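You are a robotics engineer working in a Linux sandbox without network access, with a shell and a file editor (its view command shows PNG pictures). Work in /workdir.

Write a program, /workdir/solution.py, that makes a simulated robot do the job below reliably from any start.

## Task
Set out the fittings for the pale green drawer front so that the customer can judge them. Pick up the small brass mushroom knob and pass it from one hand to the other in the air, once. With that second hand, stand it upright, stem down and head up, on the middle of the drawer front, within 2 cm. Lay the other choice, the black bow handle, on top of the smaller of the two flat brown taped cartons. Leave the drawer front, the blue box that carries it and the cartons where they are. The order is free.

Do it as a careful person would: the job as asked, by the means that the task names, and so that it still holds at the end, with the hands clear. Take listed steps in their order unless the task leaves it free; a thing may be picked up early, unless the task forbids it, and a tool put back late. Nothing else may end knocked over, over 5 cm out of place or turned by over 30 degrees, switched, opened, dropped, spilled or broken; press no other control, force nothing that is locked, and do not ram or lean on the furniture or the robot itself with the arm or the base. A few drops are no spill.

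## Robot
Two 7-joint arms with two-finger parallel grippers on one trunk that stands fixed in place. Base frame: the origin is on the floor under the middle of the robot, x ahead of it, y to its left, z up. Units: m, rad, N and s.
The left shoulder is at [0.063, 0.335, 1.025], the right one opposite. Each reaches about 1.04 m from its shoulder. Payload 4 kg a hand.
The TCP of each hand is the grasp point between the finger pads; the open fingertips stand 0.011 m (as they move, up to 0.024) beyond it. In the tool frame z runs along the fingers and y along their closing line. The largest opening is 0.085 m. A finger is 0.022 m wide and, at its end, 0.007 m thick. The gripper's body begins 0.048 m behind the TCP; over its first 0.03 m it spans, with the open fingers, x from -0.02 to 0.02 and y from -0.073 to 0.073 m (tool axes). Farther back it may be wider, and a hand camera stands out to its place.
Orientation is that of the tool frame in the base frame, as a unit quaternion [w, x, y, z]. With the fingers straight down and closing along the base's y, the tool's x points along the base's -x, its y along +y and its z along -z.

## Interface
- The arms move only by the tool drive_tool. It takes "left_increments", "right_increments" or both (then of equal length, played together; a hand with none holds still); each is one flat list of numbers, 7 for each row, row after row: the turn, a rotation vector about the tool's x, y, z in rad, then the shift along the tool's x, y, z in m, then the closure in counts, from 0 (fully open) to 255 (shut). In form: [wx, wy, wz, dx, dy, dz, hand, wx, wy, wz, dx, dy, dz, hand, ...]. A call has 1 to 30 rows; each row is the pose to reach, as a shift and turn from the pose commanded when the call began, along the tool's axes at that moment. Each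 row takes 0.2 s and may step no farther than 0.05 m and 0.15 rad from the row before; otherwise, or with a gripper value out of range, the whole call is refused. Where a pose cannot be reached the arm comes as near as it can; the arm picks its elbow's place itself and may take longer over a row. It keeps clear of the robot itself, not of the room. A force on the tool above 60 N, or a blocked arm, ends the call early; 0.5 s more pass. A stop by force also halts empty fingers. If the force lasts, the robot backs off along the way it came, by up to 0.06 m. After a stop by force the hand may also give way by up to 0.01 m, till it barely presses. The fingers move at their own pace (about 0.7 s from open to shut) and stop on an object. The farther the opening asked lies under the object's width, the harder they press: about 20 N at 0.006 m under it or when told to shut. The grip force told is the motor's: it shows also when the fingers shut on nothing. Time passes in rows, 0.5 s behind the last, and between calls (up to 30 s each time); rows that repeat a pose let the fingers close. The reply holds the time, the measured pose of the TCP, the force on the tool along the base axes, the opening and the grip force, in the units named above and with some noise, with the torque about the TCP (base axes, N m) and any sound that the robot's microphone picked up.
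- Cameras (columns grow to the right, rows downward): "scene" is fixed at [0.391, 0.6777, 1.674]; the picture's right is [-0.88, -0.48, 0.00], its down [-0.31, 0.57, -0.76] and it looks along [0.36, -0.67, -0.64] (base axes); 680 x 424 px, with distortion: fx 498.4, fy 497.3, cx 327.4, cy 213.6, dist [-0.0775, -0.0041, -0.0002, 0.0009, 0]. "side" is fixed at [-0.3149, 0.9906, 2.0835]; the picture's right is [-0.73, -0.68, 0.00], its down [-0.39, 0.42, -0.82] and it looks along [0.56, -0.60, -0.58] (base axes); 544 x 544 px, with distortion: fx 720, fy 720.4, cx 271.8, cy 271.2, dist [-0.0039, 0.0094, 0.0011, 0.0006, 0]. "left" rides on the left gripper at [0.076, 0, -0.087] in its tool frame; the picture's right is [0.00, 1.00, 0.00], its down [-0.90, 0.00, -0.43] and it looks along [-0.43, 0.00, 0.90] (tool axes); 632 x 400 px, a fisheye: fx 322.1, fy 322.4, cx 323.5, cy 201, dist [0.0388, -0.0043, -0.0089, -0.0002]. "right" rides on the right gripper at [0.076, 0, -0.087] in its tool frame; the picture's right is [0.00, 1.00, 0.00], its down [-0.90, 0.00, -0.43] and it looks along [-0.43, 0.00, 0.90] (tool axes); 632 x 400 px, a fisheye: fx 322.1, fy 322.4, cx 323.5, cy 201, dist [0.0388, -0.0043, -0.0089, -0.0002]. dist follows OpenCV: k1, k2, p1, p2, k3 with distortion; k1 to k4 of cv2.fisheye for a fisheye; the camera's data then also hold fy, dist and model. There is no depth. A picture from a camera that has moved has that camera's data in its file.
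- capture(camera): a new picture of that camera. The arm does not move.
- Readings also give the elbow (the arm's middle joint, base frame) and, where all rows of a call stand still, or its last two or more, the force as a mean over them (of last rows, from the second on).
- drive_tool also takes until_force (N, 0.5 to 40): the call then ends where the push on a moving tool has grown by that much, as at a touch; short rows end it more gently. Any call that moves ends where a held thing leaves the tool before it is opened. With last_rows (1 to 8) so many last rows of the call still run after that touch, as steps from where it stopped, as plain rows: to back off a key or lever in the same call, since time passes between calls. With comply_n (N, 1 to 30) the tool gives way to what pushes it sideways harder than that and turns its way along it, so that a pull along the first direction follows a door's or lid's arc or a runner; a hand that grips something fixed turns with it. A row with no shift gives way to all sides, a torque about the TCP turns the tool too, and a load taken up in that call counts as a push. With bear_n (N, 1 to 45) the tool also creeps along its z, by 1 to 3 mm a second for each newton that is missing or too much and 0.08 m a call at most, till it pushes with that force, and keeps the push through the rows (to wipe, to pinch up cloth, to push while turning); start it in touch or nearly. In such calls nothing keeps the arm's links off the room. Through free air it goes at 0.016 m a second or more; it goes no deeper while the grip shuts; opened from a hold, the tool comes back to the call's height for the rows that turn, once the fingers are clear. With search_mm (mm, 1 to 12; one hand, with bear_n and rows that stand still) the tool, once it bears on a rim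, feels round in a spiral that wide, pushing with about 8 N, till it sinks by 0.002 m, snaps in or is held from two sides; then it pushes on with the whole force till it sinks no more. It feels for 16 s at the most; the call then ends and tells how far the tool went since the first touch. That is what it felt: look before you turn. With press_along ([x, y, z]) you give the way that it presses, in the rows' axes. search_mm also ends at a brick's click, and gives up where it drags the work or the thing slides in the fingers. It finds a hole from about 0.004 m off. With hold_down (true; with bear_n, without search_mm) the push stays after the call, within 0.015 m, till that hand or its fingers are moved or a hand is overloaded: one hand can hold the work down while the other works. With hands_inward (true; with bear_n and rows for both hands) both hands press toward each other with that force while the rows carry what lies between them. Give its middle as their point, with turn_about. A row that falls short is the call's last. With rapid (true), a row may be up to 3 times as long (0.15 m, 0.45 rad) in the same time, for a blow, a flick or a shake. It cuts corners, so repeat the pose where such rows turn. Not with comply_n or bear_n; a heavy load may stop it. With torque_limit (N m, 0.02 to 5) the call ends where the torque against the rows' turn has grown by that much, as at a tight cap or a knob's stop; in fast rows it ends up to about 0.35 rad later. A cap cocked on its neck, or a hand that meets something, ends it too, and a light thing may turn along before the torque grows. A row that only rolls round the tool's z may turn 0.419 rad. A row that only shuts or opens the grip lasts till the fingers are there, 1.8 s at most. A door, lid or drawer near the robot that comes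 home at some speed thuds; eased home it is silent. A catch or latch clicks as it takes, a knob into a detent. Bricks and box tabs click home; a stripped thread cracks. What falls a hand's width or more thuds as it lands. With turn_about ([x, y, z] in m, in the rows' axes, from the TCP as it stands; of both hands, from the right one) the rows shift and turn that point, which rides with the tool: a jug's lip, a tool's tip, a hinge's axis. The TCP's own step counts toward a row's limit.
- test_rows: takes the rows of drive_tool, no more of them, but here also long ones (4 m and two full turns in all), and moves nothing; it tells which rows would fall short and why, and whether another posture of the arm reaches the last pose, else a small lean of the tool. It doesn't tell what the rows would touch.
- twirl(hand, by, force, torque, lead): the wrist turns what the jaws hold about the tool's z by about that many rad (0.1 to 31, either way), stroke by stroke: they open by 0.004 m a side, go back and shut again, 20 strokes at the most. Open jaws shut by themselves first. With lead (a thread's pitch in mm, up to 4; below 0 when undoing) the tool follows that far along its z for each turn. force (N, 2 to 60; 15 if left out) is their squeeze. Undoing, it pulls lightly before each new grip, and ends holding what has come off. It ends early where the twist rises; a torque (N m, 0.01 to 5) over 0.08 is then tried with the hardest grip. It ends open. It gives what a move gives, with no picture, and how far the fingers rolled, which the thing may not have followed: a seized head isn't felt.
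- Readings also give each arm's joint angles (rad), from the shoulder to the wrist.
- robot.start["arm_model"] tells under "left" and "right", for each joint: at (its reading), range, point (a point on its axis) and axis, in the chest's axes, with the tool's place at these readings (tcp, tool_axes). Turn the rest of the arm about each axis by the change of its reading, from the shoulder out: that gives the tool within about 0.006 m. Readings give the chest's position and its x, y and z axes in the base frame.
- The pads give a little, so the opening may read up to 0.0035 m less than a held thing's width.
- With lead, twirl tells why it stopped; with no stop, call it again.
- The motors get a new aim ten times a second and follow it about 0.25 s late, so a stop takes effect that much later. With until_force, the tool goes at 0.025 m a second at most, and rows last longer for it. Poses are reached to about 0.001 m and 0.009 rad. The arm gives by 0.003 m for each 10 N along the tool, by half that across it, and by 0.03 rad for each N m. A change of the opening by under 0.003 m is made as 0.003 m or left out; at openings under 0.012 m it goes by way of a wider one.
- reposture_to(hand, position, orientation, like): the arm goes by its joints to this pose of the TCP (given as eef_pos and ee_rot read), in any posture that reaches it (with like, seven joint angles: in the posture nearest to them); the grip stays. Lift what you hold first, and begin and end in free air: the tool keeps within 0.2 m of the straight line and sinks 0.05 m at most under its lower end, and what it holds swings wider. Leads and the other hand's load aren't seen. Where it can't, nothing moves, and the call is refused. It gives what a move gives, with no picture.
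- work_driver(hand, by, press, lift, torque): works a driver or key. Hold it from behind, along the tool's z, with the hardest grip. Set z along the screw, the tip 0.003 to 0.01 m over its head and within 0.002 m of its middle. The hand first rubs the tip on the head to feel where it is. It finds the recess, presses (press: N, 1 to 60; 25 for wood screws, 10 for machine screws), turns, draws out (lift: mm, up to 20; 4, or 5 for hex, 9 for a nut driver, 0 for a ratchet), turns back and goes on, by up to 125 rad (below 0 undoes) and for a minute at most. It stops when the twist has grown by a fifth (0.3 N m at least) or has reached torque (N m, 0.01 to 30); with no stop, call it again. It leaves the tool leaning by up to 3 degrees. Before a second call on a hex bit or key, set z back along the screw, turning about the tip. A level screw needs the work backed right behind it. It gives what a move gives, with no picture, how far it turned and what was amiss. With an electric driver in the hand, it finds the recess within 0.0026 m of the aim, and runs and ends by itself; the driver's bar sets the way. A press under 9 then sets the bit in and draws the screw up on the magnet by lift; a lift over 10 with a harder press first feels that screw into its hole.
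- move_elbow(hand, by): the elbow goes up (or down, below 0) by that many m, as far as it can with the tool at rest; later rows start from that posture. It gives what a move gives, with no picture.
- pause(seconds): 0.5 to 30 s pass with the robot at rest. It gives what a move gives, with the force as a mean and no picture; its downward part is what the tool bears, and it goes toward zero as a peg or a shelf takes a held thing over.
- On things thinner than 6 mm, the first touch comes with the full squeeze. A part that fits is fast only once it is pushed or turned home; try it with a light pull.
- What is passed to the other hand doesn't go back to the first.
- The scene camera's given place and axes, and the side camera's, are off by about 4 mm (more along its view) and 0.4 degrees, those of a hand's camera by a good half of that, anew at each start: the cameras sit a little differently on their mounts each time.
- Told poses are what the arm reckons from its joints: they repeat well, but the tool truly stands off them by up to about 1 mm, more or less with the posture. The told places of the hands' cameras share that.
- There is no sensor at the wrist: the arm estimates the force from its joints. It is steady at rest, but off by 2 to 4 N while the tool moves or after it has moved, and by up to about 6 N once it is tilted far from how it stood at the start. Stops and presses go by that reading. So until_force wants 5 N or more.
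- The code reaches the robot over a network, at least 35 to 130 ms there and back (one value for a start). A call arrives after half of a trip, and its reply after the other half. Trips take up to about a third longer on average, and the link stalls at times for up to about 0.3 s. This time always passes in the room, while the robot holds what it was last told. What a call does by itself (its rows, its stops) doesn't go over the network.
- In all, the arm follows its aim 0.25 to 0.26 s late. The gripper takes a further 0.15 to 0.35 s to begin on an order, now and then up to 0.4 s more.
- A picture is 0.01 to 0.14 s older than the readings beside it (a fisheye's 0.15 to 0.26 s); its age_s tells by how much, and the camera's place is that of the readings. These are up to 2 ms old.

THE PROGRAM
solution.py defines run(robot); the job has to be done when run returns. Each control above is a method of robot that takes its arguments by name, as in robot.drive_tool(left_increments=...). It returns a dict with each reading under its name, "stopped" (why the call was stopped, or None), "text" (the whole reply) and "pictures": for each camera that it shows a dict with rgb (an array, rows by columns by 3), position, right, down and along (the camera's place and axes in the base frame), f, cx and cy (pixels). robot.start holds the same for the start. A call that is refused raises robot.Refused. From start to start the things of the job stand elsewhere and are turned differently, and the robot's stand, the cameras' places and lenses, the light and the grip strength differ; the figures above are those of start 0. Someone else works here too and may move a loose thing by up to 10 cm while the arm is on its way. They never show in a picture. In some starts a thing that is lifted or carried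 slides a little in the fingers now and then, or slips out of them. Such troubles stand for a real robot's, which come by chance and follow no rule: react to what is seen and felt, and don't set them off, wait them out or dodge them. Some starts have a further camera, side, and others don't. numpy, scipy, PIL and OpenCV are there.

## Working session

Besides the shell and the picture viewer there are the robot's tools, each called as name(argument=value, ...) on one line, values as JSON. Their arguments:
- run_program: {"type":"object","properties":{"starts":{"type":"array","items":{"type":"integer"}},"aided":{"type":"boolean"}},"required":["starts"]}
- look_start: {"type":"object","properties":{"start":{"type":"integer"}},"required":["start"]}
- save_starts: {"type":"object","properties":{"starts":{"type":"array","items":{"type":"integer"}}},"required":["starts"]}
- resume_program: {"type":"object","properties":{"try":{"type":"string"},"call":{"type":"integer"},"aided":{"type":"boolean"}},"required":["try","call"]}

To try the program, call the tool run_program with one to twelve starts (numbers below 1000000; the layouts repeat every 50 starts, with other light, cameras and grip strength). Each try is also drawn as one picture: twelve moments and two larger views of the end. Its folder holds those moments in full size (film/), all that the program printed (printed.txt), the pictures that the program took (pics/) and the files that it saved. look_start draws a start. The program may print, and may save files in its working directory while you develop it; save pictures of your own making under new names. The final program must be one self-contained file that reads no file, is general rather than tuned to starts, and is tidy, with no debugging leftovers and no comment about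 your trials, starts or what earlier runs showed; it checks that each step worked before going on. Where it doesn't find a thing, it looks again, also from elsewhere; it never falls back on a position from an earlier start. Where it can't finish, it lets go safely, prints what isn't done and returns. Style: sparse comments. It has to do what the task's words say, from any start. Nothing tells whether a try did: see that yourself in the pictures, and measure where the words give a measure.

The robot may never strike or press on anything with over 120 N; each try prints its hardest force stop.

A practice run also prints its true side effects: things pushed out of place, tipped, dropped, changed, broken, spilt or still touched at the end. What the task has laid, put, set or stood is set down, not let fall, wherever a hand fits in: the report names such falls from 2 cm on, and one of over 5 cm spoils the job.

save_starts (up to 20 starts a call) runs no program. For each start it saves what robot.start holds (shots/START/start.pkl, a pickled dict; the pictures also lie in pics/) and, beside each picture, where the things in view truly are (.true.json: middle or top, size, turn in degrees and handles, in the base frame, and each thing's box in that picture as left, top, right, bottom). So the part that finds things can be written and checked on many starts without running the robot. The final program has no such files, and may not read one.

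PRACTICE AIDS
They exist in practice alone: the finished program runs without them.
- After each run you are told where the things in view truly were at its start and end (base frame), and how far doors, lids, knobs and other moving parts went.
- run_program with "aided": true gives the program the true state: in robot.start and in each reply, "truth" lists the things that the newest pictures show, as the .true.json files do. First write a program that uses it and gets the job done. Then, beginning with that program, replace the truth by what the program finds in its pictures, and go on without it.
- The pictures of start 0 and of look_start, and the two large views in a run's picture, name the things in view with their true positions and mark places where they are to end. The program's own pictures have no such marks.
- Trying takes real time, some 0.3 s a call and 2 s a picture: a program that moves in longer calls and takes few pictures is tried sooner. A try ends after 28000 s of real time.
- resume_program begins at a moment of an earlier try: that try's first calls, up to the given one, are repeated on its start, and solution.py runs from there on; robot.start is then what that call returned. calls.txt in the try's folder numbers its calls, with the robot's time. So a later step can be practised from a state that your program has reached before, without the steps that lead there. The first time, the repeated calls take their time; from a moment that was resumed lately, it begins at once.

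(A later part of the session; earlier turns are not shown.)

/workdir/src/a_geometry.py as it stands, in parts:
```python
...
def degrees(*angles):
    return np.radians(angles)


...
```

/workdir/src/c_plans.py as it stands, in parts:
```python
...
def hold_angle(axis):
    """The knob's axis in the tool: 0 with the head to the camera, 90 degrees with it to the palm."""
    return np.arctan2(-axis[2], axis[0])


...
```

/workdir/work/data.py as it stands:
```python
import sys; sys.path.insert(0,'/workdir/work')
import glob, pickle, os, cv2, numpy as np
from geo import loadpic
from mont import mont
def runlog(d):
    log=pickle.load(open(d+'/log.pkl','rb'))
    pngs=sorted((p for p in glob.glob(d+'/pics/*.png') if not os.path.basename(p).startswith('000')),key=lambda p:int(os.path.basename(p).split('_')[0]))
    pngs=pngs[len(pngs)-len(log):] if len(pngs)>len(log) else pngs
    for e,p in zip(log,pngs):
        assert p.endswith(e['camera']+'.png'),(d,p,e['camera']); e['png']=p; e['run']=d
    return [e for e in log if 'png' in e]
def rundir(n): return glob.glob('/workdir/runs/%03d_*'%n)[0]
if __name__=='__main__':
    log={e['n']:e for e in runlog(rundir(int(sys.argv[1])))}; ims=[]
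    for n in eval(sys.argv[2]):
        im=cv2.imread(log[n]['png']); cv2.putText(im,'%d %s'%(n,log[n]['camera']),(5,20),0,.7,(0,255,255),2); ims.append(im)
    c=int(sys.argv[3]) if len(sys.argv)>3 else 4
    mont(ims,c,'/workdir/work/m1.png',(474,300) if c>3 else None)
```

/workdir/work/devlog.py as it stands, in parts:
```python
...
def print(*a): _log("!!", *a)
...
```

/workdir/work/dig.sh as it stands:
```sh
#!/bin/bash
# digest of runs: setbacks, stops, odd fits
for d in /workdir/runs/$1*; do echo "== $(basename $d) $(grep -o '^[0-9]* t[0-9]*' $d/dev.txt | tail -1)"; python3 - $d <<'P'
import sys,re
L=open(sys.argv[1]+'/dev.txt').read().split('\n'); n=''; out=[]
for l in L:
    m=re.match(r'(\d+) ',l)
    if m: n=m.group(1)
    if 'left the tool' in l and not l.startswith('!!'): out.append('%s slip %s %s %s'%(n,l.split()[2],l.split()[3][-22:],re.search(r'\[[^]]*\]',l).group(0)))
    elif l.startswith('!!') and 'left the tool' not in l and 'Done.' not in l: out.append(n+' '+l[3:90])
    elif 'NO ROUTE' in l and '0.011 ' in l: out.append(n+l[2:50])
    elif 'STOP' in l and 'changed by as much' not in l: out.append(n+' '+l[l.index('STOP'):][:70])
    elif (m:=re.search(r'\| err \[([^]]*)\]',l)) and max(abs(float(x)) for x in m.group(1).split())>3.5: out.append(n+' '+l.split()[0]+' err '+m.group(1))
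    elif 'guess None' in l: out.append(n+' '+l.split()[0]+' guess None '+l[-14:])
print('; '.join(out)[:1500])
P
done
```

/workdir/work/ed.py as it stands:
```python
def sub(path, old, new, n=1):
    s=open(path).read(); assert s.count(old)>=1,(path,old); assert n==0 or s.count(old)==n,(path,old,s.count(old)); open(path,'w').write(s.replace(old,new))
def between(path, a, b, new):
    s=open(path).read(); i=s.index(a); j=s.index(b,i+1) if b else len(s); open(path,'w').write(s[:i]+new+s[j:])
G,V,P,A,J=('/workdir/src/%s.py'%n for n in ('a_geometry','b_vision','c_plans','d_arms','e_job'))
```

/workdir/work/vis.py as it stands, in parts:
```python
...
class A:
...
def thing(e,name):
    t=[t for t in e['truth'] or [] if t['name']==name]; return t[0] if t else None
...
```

run_program(starts=[29,24,32,6,25,4,3,7,8,9,10,11], aided=true)

```text
start 29: the program ran to its end; ended at 231 s after 118 calls; force stops 0; side effects: none; picture: runs/016_start29/film.png
truly, at the start (base frame, m): brass knob middle [0.963, -0.394, 0.988], turned -95.0 degrees; drawer front middle [0.672, -0.488, 1.058], turned -45.0 degrees; bow handle middle [0.014, -0.87, 0.876], turned -21.0 degrees; runner kit carton middle [0.711, -0.503, 0.947], turned -134.0 degrees; lunch box lid middle [0.684, -0.5, 1.042], turned to -0.0 degrees (shut 0.0, open 105.0); lunch box middle [0.686, -0.502, 0.996], turned -135.0 degrees
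truly, at the end (base frame, m): brass knob middle [0.666, -0.472, 1.08], turned -141.0 degrees; drawer front middle [0.672, -0.488, 1.058], turned -45.0 degrees; bow handle middle [0.567, -0.652, 0.981], turned -33.0 degrees; runner kit carton middle [0.711, -0.503, 0.947], turned -134.0 degrees
truly, parts that move: lunch box lid turns from 0 (shut) to 105 (open) degrees: -0 at the start, -0 to -0 on the way, -0 at the end
['Setback: the knob is not where it was', 'Done.']

start 24: the program ran to its end; ended at 360 s after 163 calls; force stops 0; side effects: none; picture: runs/016_start24/film.png
truly, at the start (base frame, m): brass knob middle [0.97, 0.113, 0.988], turned -69.0 degrees; drawer front middle [0.82, 0.03, 1.058], turned 0.0 degrees; bow handle middle [0.658, -0.624, 0.876], turned 99.0 degrees; runner kit carton middle [0.858, 0.047, 0.947], turned -90.0 degrees
truly, at the end (base frame, m): brass knob middle [0.81, 0.022, 1.08], turned 163.0 degrees; drawer front middle [0.817, 0.027, 1.058], turned 0.0 degrees; bow handle middle [0.864, -0.155, 0.981], turned -167.0 degrees; runner kit carton middle [0.858, 0.047, 0.947], turned -90.0 degrees
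truly, parts that move: lunch box lid turns from 0 (shut) to 105 (open) degrees: -0 at the start, -0 to -0 on the way, -0 at the end; oven mode dial turns from 0 (shut) to 120 (open) degrees: 0 at the start, 0 to 0 on the way, 0 at the end; oven temperature dial turns from 0 (shut) to 270 (open) degrees: 0 at the start, 0 to 0 on the way, 0 at the end
['Setback: the fingers met something on the way to the knob', 'Setback: right hand: stopped in row 9 (right hand): the h', 'Setback: right hand: no free way', 'Done.']

start 32: the program ran to its end; ended at 345 s after 169 calls; force stops 0; side effects: none; picture: runs/016_start32/film.png
truly, at the start (base frame, m): brass knob middle [0.957, 0.301, 0.988], turned -53.0 degrees; drawer front middle [0.82, 0.18, 1.058], turned 0.0 degrees; bow handle middle [0.513, -0.492, 0.876], turned -138.0 degrees; runner kit carton middle [0.858, 0.197, 0.947], turned -90.0 degrees
truly, at the end (base frame, m): brass knob middle [0.813, 0.176, 1.08], turned -6.0 degrees; drawer front middle [0.819, 0.18, 1.058], turned 0.0 degrees; bow handle middle [0.858, -0.006, 0.981], turned -167.0 degrees; runner kit carton middle [0.858, 0.197, 0.947], turned -89.0 degrees
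truly, parts that move: lunch box lid turns from 0 (shut) to 105 (open) degrees: -0 at the start, -0 to -0 on the way, -0 at the end; oven mode dial turns from 0 (shut) to 120 (open) degrees: 0 at the start, 0 to 0 on the way, 0 at the end; oven temperature dial turns from 0 (shut) to 270 (open) degrees: 0 at the start, 0 to 0 on the way, 0 at the end; hood filter flap turns from 0 (shut) to 70 (open) degrees: 0 at the start, 0 to 0 on the way, 0 at the end
['Setback: right hand: stopped in row 5 (right hand): the h', 'Setback: right hand: stopped in row 19 (right hand): the ', 'Setback: left hand: no free way', 'Setback: left hand: stopped in row 1 (left hand): the hel', 'Done.']

start 6: the program ran to its end; ended at 303 s after 126 calls; force stops 0; side effects: none; picture: runs/016_start6/film.png
truly, at the start (base frame, m): brass knob middle [0.958, 0.152, 0.988], turned 91.0 degrees; drawer front middle [0.82, 0.03, 1.058], turned 0.0 degrees; bow handle middle [0.576, -0.727, 0.876], turned 30.0 degrees; runner kit carton middle [0.858, 0.047, 0.947], turned -90.0 degrees
truly, at the end (base frame, m): brass knob middle [0.815, 0.026, 1.08], turned 121.0 degrees; drawer front middle [0.82, 0.03, 1.058], turned 0.0 degrees; bow handle middle [0.857, -0.162, 0.981], turned 12.0 degrees; runner kit carton middle [0.858, 0.047, 0.947], turned -90.0 degrees
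truly, parts that move: lunch box lid turns from 0 (shut) to 105 (open) degrees: -0 at the start, -0 to -0 on the way, -0 at the end; oven mode dial turns from 0 (shut) to 120 (open) degrees: 0 at the start, 0 to 0 on the way, 0 at the end; oven temperature dial turns from 0 (shut) to 270 (open) degrees: 0 at the start, 0 to 0 on the way, 0 at the end
['Setback: left hand: no free way', 'Done.']

start 25: the program ran to its end; ended at 266 s after 120 calls; force stops 0; side effects: none; picture: runs/016_start25/film.png
truly, at the start (base frame, m): brass knob middle [0.952, 0.252, 0.988], turned -116.0 degrees; drawer front middle [0.82, 0.13, 1.058], turned 0.0 degrees; bow handle middle [0.814, -0.342, 0.876], turned 171.0 degrees; runner kit carton middle [0.858, 0.147, 0.947], turned -90.0 degrees
truly, at the end (base frame, m): brass knob middle [0.812, 0.125, 1.08], turned -69.0 degrees; drawer front middle [0.82, 0.13, 1.058], turned 0.0 degrees; bow handle middle [0.86, -0.067, 0.981], turned -171.0 degrees; runner kit carton middle [0.858, 0.147, 0.947], turned -90.0 degrees
truly, parts that move: lunch box lid turns from 0 (shut) to 105 (open) degrees: -0 at the start, -0 to -0 on the way, -0 at the end; oven mode dial turns from 0 (shut) to 120 (open) degrees: 0 at the start, 0 to 0 on the way, 0 at the end; oven temperature dial turns from 0 (shut) to 270 (open) degrees: 0 at the start, 0 to 0 on the way, 0 at the end
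['Setback: left hand: no free way', 'Done.']

start 4: the program ran to its end; ended at 201 s after 100 calls; force stops 0; side effects: none; picture: runs/016_start4/film.png
truly, at the start (base frame, m): brass knob middle [0.902, 0.366, 0.988], turned 143.0 degrees; drawer front middle [0.87, 0.18, 1.058], turned 0.0 degrees; bow handle middle [0.646, -0.671, 0.876], turned 147.0 degrees; runner kit carton middle [0.908, 0.197, 0.947], turned -90.0 degrees
truly, at the end (base frame, m): brass knob middle [0.863, 0.176, 1.08], turned 101.0 degrees; drawer front middle [0.87, 0.18, 1.058], turned 0.0 degrees; bow handle middle [0.894, -0.003, 0.981], turned -167.0 degrees; runner kit carton middle [0.908, 0.197, 0.947], turned -90.0 degrees
truly, parts that move: lunch box lid turns from 0 (shut) to 105 (open) degrees: -0 at the start, -0 to -0 on the way, -0 at the end; oven mode dial turns from 0 (shut) to 120 (open) degrees: 0 at the start, 0 to 0 on the way, 0 at the end; hood filter flap turns from 0 (shut) to 70 (open) degrees: 0 at the start, 0 to 0 on the way, 0 at the end
['Setback: the knob is not where it was', 'Done.']

start 3: the program ran to its end; ended at 267 s after 151 calls; force stops 0; side effects: none; picture: runs/016_start3/film.png
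truly, at the start (base frame, m): brass knob middle [0.892, 0.28, 0.988], turned 12.0 degrees; drawer front middle [0.82, 0.13, 1.058], turned 0.0 degrees; bow handle middle [0.765, -0.482, 0.876], turned 148.0 degrees; runner kit carton middle [0.858, 0.147, 0.947], turned -90.0 degrees
truly, at the end (base frame, m): brass knob middle [0.812, 0.129, 1.08], turned 17.0 degrees; drawer front middle [0.82, 0.13, 1.058], turned 0.0 degrees; bow handle middle [0.855, -0.064, 0.981], turned -170.0 degrees; runner kit carton middle [0.858, 0.147, 0.947], turned -90.0 degrees
truly, parts that move: lunch box lid turns from 0 (shut) to 105 (open) degrees: -0 at the start, -0 to -0 on the way, -0 at the end
['Setback: right hand: stopped in row 15 (right hand): the ', 'Setback: right hand: stopped in row 5 (right hand): the h', 'Setback: right hand: stopped in row 5 (right hand): the h', 'Setback: right hand: stopped in row 5 (right hand): the h', 'Done.']

start 7: the program ran to its end; ended at 181 s after 94 calls; force stops 0; side effects: none; picture: runs/016_start7/film.png
truly, at the start (base frame, m): brass knob middle [0.763, 0.422, 0.988], turned 9.0 degrees; drawer front middle [0.82, 0.18, 1.058], turned 0.0 degrees; bow handle middle [0.639, -0.359, 0.876], turned -175.0 degrees; runner kit carton middle [0.858, 0.197, 0.947], turned -90.0 degrees
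truly, at the end (base frame, m): brass knob middle [0.814, 0.176, 1.08], turned -30.0 degrees; drawer front middle [0.82, 0.18, 1.058], turned 0.0 degrees; bow handle middle [0.843, -0.018, 0.981], turned -167.0 degrees; runner kit carton middle [0.858, 0.197, 0.947], turned -90.0 degrees
truly, parts that move: lunch box lid turns from 0 (shut) to 105 (open) degrees: -0 at the start, -0 to -0 on the way, -0 at the end; oven mode dial turns from 0 (shut) to 120 (open) degrees: 0 at the start, 0 to 0 on the way, 0 at the end
['Done.']

start 8: the program ran to its end; ended at 193 s after 98 calls; force stops 0; side effects: none; picture: runs/016_start8/film.png
truly, at the start (base frame, m): brass knob middle [0.803, 0.268, 0.988], turned 161.0 degrees; drawer front middle [0.82, 0.13, 1.058], turned 0.0 degrees; bow handle middle [0.568, -0.634, 0.876], turned 147.0 degrees; runner kit carton middle [0.858, 0.147, 0.947], turned -90.0 degrees
truly, at the end (base frame, m): brass knob middle [0.813, 0.126, 1.08], turned 178.0 degrees; drawer front middle [0.82, 0.13, 1.058], turned 0.0 degrees; bow handle middle [0.863, -0.066, 0.981], turned -171.0 degrees; runner kit carton middle [0.858, 0.147, 0.947], turned -90.0 degrees
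truly, parts that move: lunch box lid turns from 0 (shut) to 105 (open) degrees: -0 at the start, -0 to -0 on the way, -0 at the end; oven mode dial turns from 0 (shut) to 120 (open) degrees: 0 at the start, 0 to 0 on the way, 0 at the end; oven temperature dial turns from 0 (shut) to 270 (open) degrees: 0 at the start, 0 to 0 on the way, 0 at the end
['Done.']

start 9: the program ran to its end; ended at 196 s after 96 calls; force stops 0; side effects: none; picture: runs/016_start9/film.png
truly, at the start (base frame, m): brass knob middle [0.855, 0.34, 0.988], turned 82.0 degrees; drawer front middle [0.82, 0.13, 1.058], turned 0.0 degrees; bow handle middle [0.746, -0.507, 0.876], turned 51.0 degrees; runner kit carton middle [0.858, 0.147, 0.947], turned -90.0 degrees
truly, at the end (base frame, m): brass knob middle [0.815, 0.127, 1.08], turned 53.0 degrees; drawer front middle [0.82, 0.13, 1.058], turned 0.0 degrees; bow handle middle [0.856, -0.059, 0.981], turned 8.0 degrees; runner kit carton middle [0.858, 0.147, 0.947], turned -90.0 degrees
truly, parts that move: lunch box lid turns from 0 (shut) to 105 (open) degrees: -0 at the start, -0 to -0 on the way, -0 at the end; oven mode dial turns from 0 (shut) to 120 (open) degrees: 0 at the start, 0 to 0 on the way, 0 at the end
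['Done.']

start 10: the program ran to its end; ended at 263 s after 140 calls; force stops 0; side effects: none; picture: runs/016_start10/film.png
truly, at the start (base frame, m): brass knob middle [0.765, 0.249, 0.988], turned -41.0 degrees; drawer front middle [0.82, 0.08, 1.058], turned 0.0 degrees; bow handle middle [0.687, -0.489, 0.876], turned -136.0 degrees; runner kit carton middle [0.858, 0.097, 0.947], turned -90.0 degrees
truly, at the end (base frame, m): brass knob middle [0.816, 0.075, 1.08], turned 86.0 degrees; drawer front middle [0.82, 0.08, 1.058], turned 0.0 degrees; bow handle middle [0.864, -0.104, 0.981], turned -163.0 degrees; runner kit carton middle [0.858, 0.097, 0.947], turned -90.0 degrees
truly, parts that move: lunch box lid turns from 0 (shut) to 105 (open) degrees: -0 at the start, -0 to -0 on the way, -0 at the end; oven mode dial turns from 0 (shut) to 120 (open) degrees: 0 at the start, 0 to 0 on the way, 0 at the end
['Setback: the knob is not where it was', 'Done.']

start 11: the program ran to its end; ended at 202 s after 101 calls; force stops 0; side effects: none; picture: runs/016_start11/film.png
truly, at the start (base frame, m): brass knob middle [0.946, 0.454, 0.988], turned -177.0 degrees; drawer front middle [0.82, 0.23, 1.058], turned 0.0 degrees; bow handle middle [0.646, -0.505, 0.876], turned 151.0 degrees; runner kit carton middle [0.858, 0.247, 0.947], turned -90.0 degrees
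truly, at the end (base frame, m): brass knob middle [0.812, 0.226, 1.08], turned 147.0 degrees; drawer front middle [0.82, 0.23, 1.058], turned 0.0 degrees; bow handle middle [0.861, 0.047, 0.981], turned -164.0 degrees; runner kit carton middle [0.858, 0.247, 0.947], turned -89.0 degrees
truly, parts that move: lunch box lid turns from 0 (shut) to 105 (open) degrees: -0 at the start, -0 to -0 on the way, -0 at the end; oven mode dial turns from 0 (shut) to 120 (open) degrees: 0 at the start, 0 to 0 on the way, 0 at the end; hood filter flap turns from 0 (shut) to 70 (open) degrees: 0 at the start, 0 to 0 on the way, 0 at the end
['Setback: the handle is not where it was', 'Done.']
```

```bash
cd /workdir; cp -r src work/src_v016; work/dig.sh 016
```

```text
== 016_start10 140 t263
39 spot_knob guess None  [[0.18 0.93]]; 39 Setback: the knob is not where it was
== 016_start11 101 t202
20 spot_handle guess None  [[0.41 0.91]]; 20 Setback: the handle is not where it was
== 016_start24 163 t359
9 spot_knob err 17.2 -0.2 -0.5; 41 Setback: the fingers met something on the way to the knob; 41 NO ROUTE left 0.011 spacing 0.420 t0.6; 108 slip R route<go<carry [0.802, 0.012, 1.109]; 115 NO ROUTE left 0.011 spacing 0.529 t5.3; 116 NO ROUTE right 0.011 spacing -0.005 t0.0; 118 NO ROUTE right 0.011 spacing -0.005 t0.0; 118 Setback: right hand: no free way
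== 016_start25 120 t266
9 spot_knob err 14.5  4.1 -0.5; 62 spot_held_knob guess None  [[1.14 0.3 ]]; 67 NO ROUTE left 0.011 spacing 0.033 t2.8; 69 NO ROUTE left 0.011 spacing 0.545 t2.8; 74 Setback: left hand: no free way
== 016_start29 118 t231
58 spot_knob guess None  [[0.14 1.  ]]; 58 Setback: the knob is not where it was; 90 NO ROUTE left 0.011 spacing -0.037 t0.0
== 016_start3 151 t266
10 spot_handle err -4.3  8.8  0. ; 25 slip R route<go<carry [0.812, -0.19, 0.997]; 38 slip R line<carry<lay_handle [0.808, -0.226, 0.916]; 53 slip R line<carry<lay_handle [0.809, -0.226, 0.916]; 68 slip R route<go<carry [0.811, -0.218, 0.976]; 103 spot_held_knob err -0.1 -0.7  4.5
== 016_start32 169 t345
26 slip R route<go<carry [0.559, -0.404, 0.933]; 40 slip R route<go<carry [0.74, -0.15, 1.004]; 97 NO ROUTE left 0.011 spacing 0.032 t2.8; 99 NO ROUTE left 0.011 spacing 0.586 t3.0; 105 Setback: left hand: no free way; 124 slip L route<go<carry [0.698, 0.354, 0.973]
== 016_start4 100 t201
12 spot_handle err  4.9 10.9  0. ; 42 spot_knob guess None  [[0.16 1.  ]]; 42 Setback: the knob is not where it was
== 016_start6 126 t303
11 spot_handle err 3.7 0.1 0. ; 70 NO ROUTE left 0.011 spacing 0.032 t2.7; 72 NO ROUTE left 0.011 spacing 0.467 t2.7; 79 Setback: left hand: no free way; 84 spot_knob err 13.4 14.  -0.5; 119 NO ROUTE right 0.011 spacing 0.110 t4.8
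== 016_start7 94 t181
9 spot_knob err 5.4 1.6 0. ; 10 spot_handle err -0.5  5.5  0. 
== 016_start8 98 t193
12 spot_handle err  5.2 12.9  0. 
== 016_start9 96 t196
10 spot_handle err -1.8  8.6  0. ; 45 spot_held_knob err 0.8 0.1 4.1
```

```bash
cd /workdir; cat > work/show.sh <<'E'
#!/bin/bash
# show.sh RUN_startS from to : log lines between call numbers
awk -v a=$2 -v b=$3 '/^[0-9]+ /{n=$1} n>=a&&n<=b' /workdir/runs/$1/dev.txt | grep -v "capture\|off [0-9]\.[0-9] mm" | sed 's/; the commanded.*//; s/ F \[[^]]*\]//; s/route<//; s/<search_views//; s/<search//; s/| true \(\[[^]]*\]\)/T\1/; s/the force on the tool changed.*/force/' | cut -c1-${4:-175}
E
chmod +x work/show.sh; work/show.sh 016_start6 58 92; echo; work/show.sh 016_start29 88 112
```

```text
   spot_knob guess at [0.698 0.183 0.933] tilt 0 az 0 | err [1.8 0.2 0. ] T[0.696, 0.183, 0.933] tilt 0 yaw 161.0 [[1.02 1.  ]]
59 t120 L line<pick<pick_knob 6 [0.698, 0.184, 0.983] q [0.0, 1.1, -1.1, 0.5, -2.2, -1.8, 2.7] w43.9   
   spot_knob guess at [0.697 0.183 0.933] tilt 0 az 0 | err [1.1 0.1 0. ] T[0.696, 0.183, 0.933] tilt 0 yaw 161.0 [[0.96 0.8 ]]
61 t123 L touch<pick<pick_knob 9 [0.697, 0.183, 0.952] q [-0.0, 1.1, -1.1, 0.6, -2.2, -1.7, 2.6] w43.9   
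   spot_knob guess at [0.697 0.183 0.933] tilt 0 az 0 | err [1.5 0.4 0. ] T[0.696, 0.183, 0.933] tilt 0 yaw 161.0 [[1.16 0.49]]
63 t124 L jaws<grip<pick<pick_knob 1 [0.697, 0.183, 0.952] q [-0.0, 1.1, -1.1, 0.6, -2.2, -1.7, 2.6] w31.7   
64 t126 L grip<pick<pick_knob 2 [0.697, 0.183, 0.952] q [-0.0, 1.1, -1.1, 0.6, -2.2, -1.7, 2.6] w31.7   
   spot_held_knob guess at [0.697 0.183 0.933] tilt 0 az 175 hold [ 0.   0.  10.2] a90 ay-0.00 | err [ 1.1 -0.2  0.3] T[0.696, 0.183, 0.933] tilt 0 yaw 161.0 [[1.05 0.43]]
66 t128 R jaws<pass_knob 1 [0.477, -0.4, 1.305] q [0.1, -0.4, 0.1, 1.8, 0.1, 0.7, -0.1] w48.1   
67 t130 R pass_knob 6 [0.615, -0.422, 1.224] q [0.1, 0.1, 0.3, 1.4, -0.1, 0.9, 0.1] w48.1   
68 t134 R pass_knob 14 [0.71, -0.014, 1.157] q [1.0, 0.5, 0.9, 1.8, 0.7, -0.5, -0.0] w48.1   
   measured [0.3  0.14] moved [0.1 0.5] yaw 0.1 err [0.8 0.5]
70 t136 L line<carry<pass_knob 5 [0.697, 0.183, 0.971] q [-0.0, 1.1, -1.1, 0.6, -2.2, -1.7, 2.6] w31.7   
   NO ROUTE left 0.017 spacing 0.032 t2.3
   NO ROUTE left 0.011 spacing 0.032 t2.7
71 t151 R rest<go 18 [0.477, -0.4, 1.304] q [2.1, 0.5, 2.8, 1.8, 2.4, -1.0, -2.4] w48.1   cpu 7.7
72 t163 R unwind<rest<go<carry<pass_knob 0 [0.478, -0.4, 1.305] q [-0.2, -0.4, 0.0, 1.8, -0.0, 0.7, 0.0] w48.1   
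   NO ROUTE left 0.017 spacing 0.467 t2.2
   NO ROUTE left 0.011 spacing 0.467 t2.7
73 t170 L touch<lower<let_go<go<carry 9 [0.697, 0.183, 0.957] q [-0.0, 1.1, -1.1, 0.6, -2.2, -1.7, 2.6] w31.7 STOP stopped in row 9 (left hand): force
75 t173 L touch<lower<let_go<go<carry 4 [0.697, 0.183, 0.956] q [-0.0, 1.1, -1.1, 0.6, -2.2, -1.7, 2.6] w31.7   
76 t175 L jaws<lower<let_go<go<carry 1 [0.697, 0.183, 0.956] q [-0.0, 1.1, -1.1, 0.6, -2.2, -1.7, 2.6] w43.9   
77 t177 L withdraw<lower<let_go<go<carry 9 [0.697, 0.183, 1.026] q [0.1, 1.1, -1.1, 0.4, -2.2, -1.9, 2.7] w44.5   
78 t181 L rest<go 13 [0.475, 0.396, 1.304] q [-1.8, 0.6, -2.5, 1.8, -2.0, -1.2, 2.3] w44.5   
79 t190 L unwind<rest<go<carry<pass_knob 0 [0.475, 0.395, 1.305] q [-0.2, -0.4, 0.0, 1.8, -0.0, 0.7, 0.0] w44.5   
!! Setback: left hand: no free way
80 t193 L go<look_at 6 [0.614, 0.416, 1.224] q [-0.1, 0.1, 0.0, 1.4, -0.0, 0.9, 0.0] w43.9   
81 t196 L go<look_at 13 [0.368, 0.544, 0.951] q [-1.5, 0.6, -0.4, 1.8, -0.6, 1.2, 2.3] w44.5   
   spot_knob  None T[0.697, 0.184, 0.933] tilt 0 yaw 161.0 [[0 0]]
   spot_knob  None T[0.697, 0.184, 0.933] tilt 0 yaw 161.0 [[0 0]]
   spot_knob  at [0.71  0.198 0.932] tilt 73 az -137 | err [13.4 14.  -0.5] T[0.697, 0.184, 0.933] tilt 0 yaw 161.0 [[0.66 1.  ]]
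85 t202 L go<look_at 13 [0.589, 0.218, 1.051] q [0.3, 0.2, 0.1, 1.9, -0.1, 0.5, 0.1] w44.5   
   spot_knob  at [0.697 0.183 0.933] tilt 0 az 0 | err [ 0.2 -1.   0. ] T[0.697, 0.184, 0.933] tilt 0 yaw 161.0 [[0.97 1.  ]]
   measured [0.3  0.14] kept err [0.8 0.5]
87 t207 L go<pick 7 [0.697, 0.183, 1.022] q [0.3, 1.0, 0.1, 0.4, -0.1, 1.8, -0.2] w44.5   cpu 2.4
   spot_knob guess at [0.697 0.184 0.933] tilt 0 az 0 | err [ 0.3 -0.3  0. ] T[0.697, 0.184, 0.933] tilt 0 yaw 161.0 [[1.06 1.  ]]
89 t209 L line<pick<pick_knob 6 [0.697, 0.183, 0.983] q [0.3, 0.9, 0.1, 0.6, -0.1, 1.6, -0.2] w43.9   
   spot_knob guess at [0.697 0.184 0.933] tilt 0 az 0 | err [ 0.3 -0.3  0. ] T[0.697, 0.184, 0.933] tilt 0 yaw 161.0 [[0.97 0.8 ]]
91 t212 L touch<pick<pick_knob 9 [0.697, 0.184, 0.953] q [0.3, 0.9, 0.1, 0.7, -0.1, 1.5, -0.2] w44.5   
   spot_knob guess at [0.697 0.184 0.933] tilt 0 az 0 | err [-0.2 -0.   0. ] T[0.697, 0.184, 0.933] tilt 0 yaw 161.0 [[1.14 0.51]]

   spot_held_knob guess at [ 0.724 -0.347  0.988] tilt 0 az 73 hold [ 0.3 -0.2 11.5] a90 ay-0.00 | err [ 0.6  0.3 -0.1] T[0.723, -0.347, 0.988] tilt 0 yaw -136.0 [[1.   0.79]]
89 t167 L jaws<pass_knob 1 [0.402, 0.085, 1.305] q [0.3, -0.4, -0.1, 1.8, -0.3, 0.7, 0.2] w48.4   cpu 2.4
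90 t169 L pass_knob 6 [0.516, 0.003, 1.223] q [0.3, 0.1, -0.3, 1.4, 0.1, 0.9, -0.0] w48.4   
   NO ROUTE left 0.03 spacing -0.037 t0.0
   NO ROUTE left 0.011 spacing -0.037 t0.0
91 t171 L rest<carry 6 [0.402, 0.085, 1.305] q [0.3, -0.4, -0.2, 1.8, -0.3, 0.7, 0.3] w48.4   
92 t173 R line<carry<pass_knob 5 [0.724, -0.347, 1.026] q [0.1, 1.0, 0.6, 0.3, -0.6, 1.9, 0.8] w30.8   
93 t176 R go<carry 14 [0.624, -0.45, 1.139] q [-0.2, 0.3, 0.6, 1.5, -1.1, 1.2, 1.4] w30.8   
94 t179 L go<pass_knob 6 [0.516, 0.003, 1.224] q [0.3, 0.1, -0.4, 1.4, 0.1, 0.9, -0.1] w48.4   
95 t182 L go<pass_knob 12 [0.575, -0.361, 1.155] q [1.1, 0.7, 0.4, 1.2, 1.0, -0.2, -0.3] w48.4   
96 t185 L line<pass_knob 6 [0.604, -0.401, 1.142] q [1.0, 0.8, 0.1, 1.0, 1.2, -0.0, -0.4] w48.4   
   spot_held_knob guess at [ 0.637 -0.442  1.126] tilt 48 az -149 hold [ 0.1 -0.3 11.3] a90 ay-0.00 | err [0.6 0.2 0.7] T[0.636, -0.442, 1.125] tilt 48 yaw -157.0 [[0.89 0.8 ]
98 t187 L line<pass_knob 3 [0.61, -0.408, 1.137] q [0.9, 0.9, -0.0, 1.0, 1.3, 0.0, -0.4] w48.4   
99 t189 L touch<pass_knob 7 [0.626, -0.432, 1.13] q [0.8, 1.0, -0.4, 0.8, 1.2, 0.2, -0.1] w48.4   
100 t190 L jaws<grip<pass_knob 1 [0.626, -0.431, 1.13] q [0.8, 1.0, -0.4, 0.8, 1.2, 0.2, -0.1] w30.8   
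101 t191 L grip<pass_knob 2 [0.626, -0.431, 1.131] q [0.8, 1.0, -0.4, 0.8, 1.2, 0.2, -0.1] w30.8   
102 t192 R jaws<pass_knob 1 [0.624, -0.45, 1.139] q [-0.2, 0.3, 0.6, 1.5, -1.1, 1.2, 1.4] w39.2   
103 t194 R withdraw<pass_knob 9 [0.579, -0.477, 1.186] q [-0.3, 0.3, 0.6, 1.5, -1.0, 1.4, 1.4] w39.2   
   spot_held_knob guess at [ 0.636 -0.443  1.126] tilt 48 az -149 hold [ 7.9 -0.1 13.7] a14 ay-0.01 | err [-0.8 -1.3  0.8] T[0.637, -0.442, 1.125] tilt 48 yaw -157.0 [[1.02 0.
105 t200 L go<carry 13 [0.656, -0.461, 1.103] q [0.9, 1.3, -0.7, 0.2, 0.8, 0.6, -0.1] w30.8   
   spot_held_knob guess at [ 0.665 -0.473  1.096] tilt 8 az -55 hold [ 7.9  0.1 13.6] a14 ay-0.01 | err [-1.  -0.9  1.2] T[0.666, -0.472, 1.095] tilt 8 yaw -141.0 [[0.97 0.83]
107 t203 L touch<lower<set_down 10 [0.658, -0.464, 1.089] q [0.9, 1.3, -0.7, 0.2, 0.8, 0.5, -0.2] w30.8   
108 t204 L jaws<lower<set_down 1 [0.658, -0.464, 1.088] q [0.9, 1.3, -0.7, 0.2, 0.8, 0.5, -0.2] w43.1   
109 t207 L withdraw<lower<set_down 9 [0.62, -0.41, 1.112] q [0.8, 1.0, -0.4, 0.8, 0.9, 0.3, -0.6] w43.1   
110 t211 L rest<go 18 [0.402, 0.085, 1.305] q [0.3, -0.4, -0.1, 1.8, -0.3, 0.8, 0.3] w43.1   
111 t213 R go<look_at 4 [0.547, -0.544, 1.177] q [-0.5, 0.4, 0.6, 1.4, -1.0, 1.5, 1.7] w39.2   
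   spot_knob  at [ 0.668 -0.471  1.08 ] tilt 0 az 0 | err [1.5 0.9 0. ] T[0.666, -0.472, 1.08] tilt 0 yaw -141.0 [[1.04 1.  ]]
   measured [0.3  0.14] moved [0.4 1. ] yaw -44.9 err [1.  1.9]
```

```bash
cd /workdir; work/show.sh 016_start24 36 56;echo;  work/show.sh 016_start24 104 128
```

```text
36 t87 L jaws<pick<pick_knob 1 [0.839, 0.146, 1.127] q [0.2, 0.7, -0.0, 0.8, -0.0, 0.9, 0.0] w43.3   cpu 4.1
37 t90 L go<pick 9 [0.919, 0.165, 1.045] q [-0.2, 1.1, -0.5, 0.7, -0.4, 0.7, 0.6] w43.3   
   spot_knob guess at [0.971 0.112 0.988] tilt 0 az 0 | err [ 1.2 -0.7  0. ] T[0.97, 0.113, 0.988] tilt 0 yaw -69.0 [[0.98 1.  ]]
39 t92 L line<pick<pick_knob 6 [0.944, 0.139, 1.025] q [-0.1, 1.2, -0.5, 0.5, -0.4, 0.7, 0.5] w43.3   
   spot_knob guess at [0.971 0.112 0.988] tilt 0 az 0 | err [ 0.7 -1.   0. ] T[0.97, 0.113, 0.988] tilt 0 yaw -69.0 [[0.96 1.  ]]
41 t95 L touch<pick<pick_knob 9 [0.962, 0.123, 1.012] q [-0.0, 1.2, -0.5, 0.3, -0.4, 0.8, 0.4] w43.3   
!! Setback: the fingers met something on the way to the knob
   NO ROUTE left 0.03 spacing 0.420 t0.5
   NO ROUTE left 0.011 spacing 0.420 t0.6
42 t103 L rest<go 22 [0.479, 0.397, 1.305] q [-0.4, -0.4, -0.1, 1.8, -0.2, 0.7, 0.2] w43.3   cpu 1.9
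43 t105 L go<look_at 6 [0.618, 0.417, 1.224] q [-0.4, 0.1, -0.3, 1.4, 0.1, 0.9, -0.0] w43.3   
44 t109 L go<look_at 13 [0.828, 0.108, 1.134] q [0.3, 0.8, -0.2, 0.7, 0.5, 1.0, -0.6] w43.3   
   spot_knob  at [0.971 0.113 0.988] tilt 0 az 0 | err [0.8 0.1 0. ] T[0.97, 0.113, 0.988] tilt 0 yaw -69.0 [[0.95 0.99]]
   measured [0.3  0.14] moved [-3.3 -2.4] yaw 0.0 err [0.6 0.2]
46 t117 L go<pick 10 [0.918, 0.164, 1.044] q [-0.3, 1.1, -1.0, 0.7, 0.1, 0.7, 0.3] w43.3   cpu 4.4
   spot_knob guess at [0.971 0.112 0.988] tilt 0 az 0 | err [ 0.9 -0.8  0. ] T[0.97, 0.113, 0.988] tilt 0 yaw -69.0 [[0.97 1.  ]]
48 t119 L line<pick<pick_knob 6 [0.943, 0.139, 1.024] q [-0.2, 1.2, -0.9, 0.5, 0.2, 0.7, 0.3] w43.3   
   spot_knob guess at [0.971 0.112 0.988] tilt 0 az 0 | err [ 0.6 -1.1  0. ] T[0.97, 0.113, 0.988] tilt 0 yaw -69.0 [[0.95 1.  ]]
50 t122 L touch<pick<pick_knob 9 [0.962, 0.122, 1.01] q [-0.1, 1.3, -0.9, 0.4, 0.2, 0.8, 0.3] w43.3   
   spot_knob guess at [0.97  0.113 0.988] tilt 0 az 0 | err [ 0.5 -0.2  0. ] T[0.97, 0.113, 0.988] tilt 0 yaw -69.0 [[1.02 1.  ]]
52 t124 L jaws<grip<pick<pick_knob 1 [0.962, 0.12, 1.01] q [-0.1, 1.3, -0.9, 0.4, 0.2, 0.8, 0.3] w25.9   
53 t125 L grip<pick<pick_knob 2 [0.962, 0.12, 1.01] q [-0.1, 1.3, -0.9, 0.4, 0.2, 0.8, 0.3] w25.9   
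   spot_held_knob guess at [0.971 0.111 0.989] tilt 0 az -5 hold [-3.5 -1.7 17.8] a33 ay0.44 | err [ 1.2 -0.4 -0.7] T[0.97, 0.111, 0.99] tilt 15 yaw -67.0 [[0.76 0.68]]
55 t127 L line<carry<set_down 5 [0.962, 0.121, 1.027] q [-0.1, 1.3, -0.9, 0.3, 0.2, 0.8, 0.3] w25.9   
56 t133 L go<carry 23 [0.689, 0.193, 0.973] q [-0.8, 1.0, -1.2, 1.8, 0.2, 0.2, 0.4] w11.8   

104 t216 R grip<pass_knob 2 [0.786, 0.018, 1.132] q [0.9, 0.7, 0.7, 1.5, 0.7, -0.4, -0.2] w31.1   
105 t218 L jaws<pass_knob 1 [0.793, 0.035, 1.14] q [0.3, 0.8, 0.4, 0.6, -1.0, 1.2, 0.9] w39.6   
106 t220 L withdraw<pass_knob 9 [0.766, 0.08, 1.186] q [0.2, 0.7, 0.4, 0.7, -1.0, 1.3, 0.9] w39.6   
   spot_held_knob guess at [0.801 0.023 1.126] tilt 48 az 121 hold [ 5.3 -0.1 13.3] a14 ay0.00 | err [ 0.5  0.9 -0.4] T[0.8, 0.022, 1.126] tilt 48 yaw 175.0 [[1.02 0.85]]
108 t225 R go<carry 9 [0.802, 0.012, 1.109] q [0.3, 0.8, 0.2, 1.3, 1.3, -0.9, -1.2] w0.0 STOP stopped in row 9 (right hand): the held thing left the tool
!! Setback: right hand: stopped in row 9 (right hand): the held thing left the tool
110 t228 R withdraw<back_off 8 [0.773, -0.027, 1.12] q [0.3, 0.7, 0.2, 1.4, 1.3, -0.9, -1.1] w0.0   
111 t232 R rest<go 16 [0.472, -0.397, 1.304] q [-0.8, -0.4, -0.3, 1.8, 2.6, -0.8, -2.6] w0.0   
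112 t241 R unwind<rest<go<look_at 0 [0.471, -0.396, 1.305] q [-0.1, -0.4, 0.0, 1.8, -0.0, 0.7, 0.0] w0.0   
113 t245 L go<look_at 13 [0.674, -0.034, 1.165] q [1.3, 0.9, 1.4, 0.8, -0.3, 1.2, -0.8] w39.6   
   spot_knob  at [8.000e-01 1.000e-03 1.079e+00] tilt 73 az -146 | err [ 0.2  0.2 -0.5] T[0.8, 0.001, 1.08] tilt 72 yaw 179.0 [[1.02 1.  ]]
   measured [0.3  0.14] moved [-0.3 -0.1] yaw -0.3 err [ 0.5 -0.2]
115 t247 R jaws<pick<pick_knob 1 [0.471, -0.396, 1.305] q [-0.1, -0.4, 0.0, 1.8, -0.0, 0.7, 0.0] w43.7   
   NO ROUTE left 0.03 spacing 0.529 t5.2
   NO ROUTE left 0.011 spacing 0.529 t5.3
116 t260 R go<pick 6 [0.61, -0.417, 1.225] q [-0.1, 0.1, 0.0, 1.4, -0.0, 0.9, 0.0] w43.7   cpu 10.6
   NO ROUTE right 0.03 spacing -0.005 t0.0
   NO ROUTE right 0.011 spacing -0.005 t0.0
117 t262 R rest<go 6 [0.471, -0.396, 1.305] q [-0.2, -0.4, 0.0, 1.8, -0.0, 0.7, 0.0] w43.7   
118 t264 R go<pick 6 [0.61, -0.417, 1.224] q [-0.2, 0.1, 0.0, 1.4, -0.0, 0.9, 0.0] w43.7   
   NO ROUTE right 0.03 spacing -0.005 t0.0
   NO ROUTE right 0.011 spacing -0.005 t0.0
!! Setback: right hand: no free way
119 t266 R rest<go 6 [0.471, -0.396, 1.305] q [-0.2, -0.4, 0.0, 1.8, -0.0, 0.7, 0.0] w43.7   
120 t270 L go<look_at 15 [0.743, 0.133, 1.168] q [-0.1, 0.8, -0.2, 0.7, -0.7, 1.4, 1.3] w39.6   
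   spot_knob  at [ 8.010e-01 -1.000e-03  1.079e+00] tilt 73 az -146 | err [ 0.6 -1.7 -0.5] T[0.8, 0.001, 1.08] tilt 72 yaw 179.0 [[0.85 1.  ]]
   measured [0.3  0.14] moved [ 0.3 -1.5] yaw -0.3 err [ 0.8 -1.7]
122 t274 L rest<go 13 [0.478, 0.397, 1.305] q [-0.6, -0.4, -0.2, 1.8, -0.3, 0.7, 0.3] w39.6   
123 t276 R go<pick 6 [0.61, -0.417, 1.224] q [-0.1, 0.1, 0.0, 1.4, -0.0, 0.9, 0.0] w43.7   
124 t280 R go<pick 13 [0.73, -0.048, 1.118] q [-0.2, 0.6, -0.7, 1.6, -0.3, -0.0, 0.7] w43.7   
   spot_knob guess at [7.99e-01 1.00e-03 1.08e+00] tilt 72 az -146 | err [-0.6  0.3 -0.5] T[0.8, 0.001, 1.08] tilt 72 yaw 179.0 [[1.08 1.  ]]
126 t282 R line<pick<pick_knob 6 [0.759, -0.026, 1.101] q [-0.1, 0.6, -0.6, 1.5, -0.3, -0.0, 0.7] w43.7   
   spot_knob guess at [0.8   0.002 1.08 ] tilt 73 az -146 | err [ 0.1  0.7 -0.5] T[0.8, 0.001, 1.08] tilt 72 yaw 179.0 [[1.06 1.  ]]
128 t285 R touch<pick<pick_knob 9 [0.782, -0.01, 1.088] q [0.0, 0.7, -0.5, 1.5, -0.3, -0.0, 0.7] w43.7   
```

```bash
cd /workdir/work; cat > t23.py <<'E'
from vis import *
for d in sorted(glob.glob('/workdir/runs/01[56]*')):
    L=runlog(d)
    for a,b in zip(L,L[1:]):
        if a['who'].startswith('look<check_hold<pass_knob') and b['camera']!=a['camera'] and b['who'].startswith('look<check_hold'):
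            g=A(a,a['camera']).pose; t=A(b,b['camera']).pose; ta,tb=thing(a,'brass knob'),thing(b,'brass knob')
            if not(ta and tb): continue
            ax=g.R@a['held'][1]
            ha=np.array(ta['centre'])+.009*ax; hb=np.array(tb['centre'])+.009*ax
            print(d[-11:],b['camera'][0],'giver true',np.round(1e3*g.R.T@(ha-g.p),1),'taker expected',np.round(1e3*b['held'][0],1),'true',np.round(1e3*t.R.T@(hb-t.p),1),'moved',np.round(1e3*t.R.T@(hb-ha),1),'a%.0f'%np.degrees(hold_angle(a['held'][1])))
E
python3 t23.py; grep -A1 "touch<pass_knob" ../runs/01[56]*/dev.txt | grep off | cut -d/ -f3- | tr '\n' ' '
```

```text
/015_start0 r giver true [-1.1 -1.5 10.8] taker expected [ 3.5  0.1 12.8] true [ 4.5 -0.4 14. ] moved [0. 0. 0.] a90
/015_start1 r giver true [-2.4 -0.5 10.9] taker expected [ 3.2  1.3 13.4] true [ 3.9 -0.7 13.4] moved [0.2 1.3 0.5] a90
015_start12 r giver true [-0.7 -1.1  9.7] taker expected [ 3.1  2.1 12.7] true [ 2.2  0.  14.3] moved [-0.8  2.2  0.6] a90
/015_start2 r giver true [-0.2 -1.1 10.8] taker expected [ 2.3 -0.  13.8] true [ 3.6 -0.7 14.8] moved [ 0.7 -0.4  0.5] a90
015_start24 r giver true [-1.  -0.  10.9] taker expected [ 1.   1.3 14.6] true [ 0.9  0.6 14.3] moved [0. 0. 0.] a90
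015_start29 l giver true [ 1.1 -0.1 13.8] taker expected [ 4.  -1.4 13.7] true [ 3.  -0.5 14. ] moved [ 0.1 -1.4  0.3] a92
016_start10 r giver true [ 0.3 -1.1 10.8] taker expected [ 5.4  0.3 14. ] true [ 6.1  0.4 14.2] moved [-0.3 -2.4  0.1] a84
016_start11 r giver true [-1.3 -0.2 10.7] taker expected [ 1.6  0.5 14.8] true [ 1.8  0.5 14.7] moved [-0.6 -0.7  0.3] a90
016_start24 r giver true [-1.1 -0.1 11.1] taker expected [ 4.6  0.7 12.8] true [ 5.   0.4 12.4] moved [ 0.6  0.7 -0.3] a90
016_start25 r giver true [-0.3 -0.6 11.1] taker expected [ 3.7  1.  14. ] true [ 4.4  0.6 14.2] moved [0.4 1.2 0.6] a90
016_start29 l giver true [-0.8 -0.3 11.4] taker expected [ 6.8 -0.6 12.9] true [ 6.2 -0.2 13.3] moved [-0.5 -0.6  0.6] a90
/016_start3 r giver true [-1.  -0.9 17.6] taker expected [ 1.5  1.4 14. ] true [ 0.7 -0.2 15. ] moved [-0.4  1.7  0.1] a90
016_start32 r giver true [-1.1 -0.6 10.8] taker expected [ 3.3  0.2 13.4] true [ 4.  -0.7 13.7] moved [0. 0. 0.] a89
/016_start4 r giver true [-0.5 -0.7 10.1] taker expected [ 3.5  0.6 13.4] true [ 4.9 -0.2 13.3] moved [0. 0. 0.] a90
/016_start6 r giver true [-0.9 -0.1 11.4] taker expected [ 3.8  1.  12. ] true [ 4.3 -0.1 12. ] moved [0.1 2.9 0.8] a90
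/016_start7 r giver true [-1.   0.8 10.6] taker expected [ 5.  -0.2 12.5] true [ 6.3 -0.2 11. ] moved [0. 0. 0.] a90
/016_start8 r giver true [-0.3  0.5 11.2] taker expected [ 3.2  0.4 13.7] true [ 4.3  1.  12.4] moved [ 0.6  0.7 -0.3] a83
/016_start9 r giver true [-2.  -0.5 10.5] taker expected [ 5.1  2.6 13.3] true [ 3.6  0.9 14. ] moved [-0.   2.9  0.6] a90
015_start24/dev.txt-   off 2.5 mm 0.009 rad 016_start10/dev.txt-   off 3.7 mm 0.010 rad 016_start11/dev.txt-   off 3.0 mm 0.007 rad 016_start29/dev.txt-   off 3.0 mm 0.008 rad 016_start3/dev.txt-   off 1.7 mm 0.007 rad 016_start6/dev.txt-   off 2.7 mm 0.009 rad 016_start7/dev.txt-   off 1.6 mm 0.005 rad 016_start9/dev.txt-   off 1.5 mm 0.004 rad 
```

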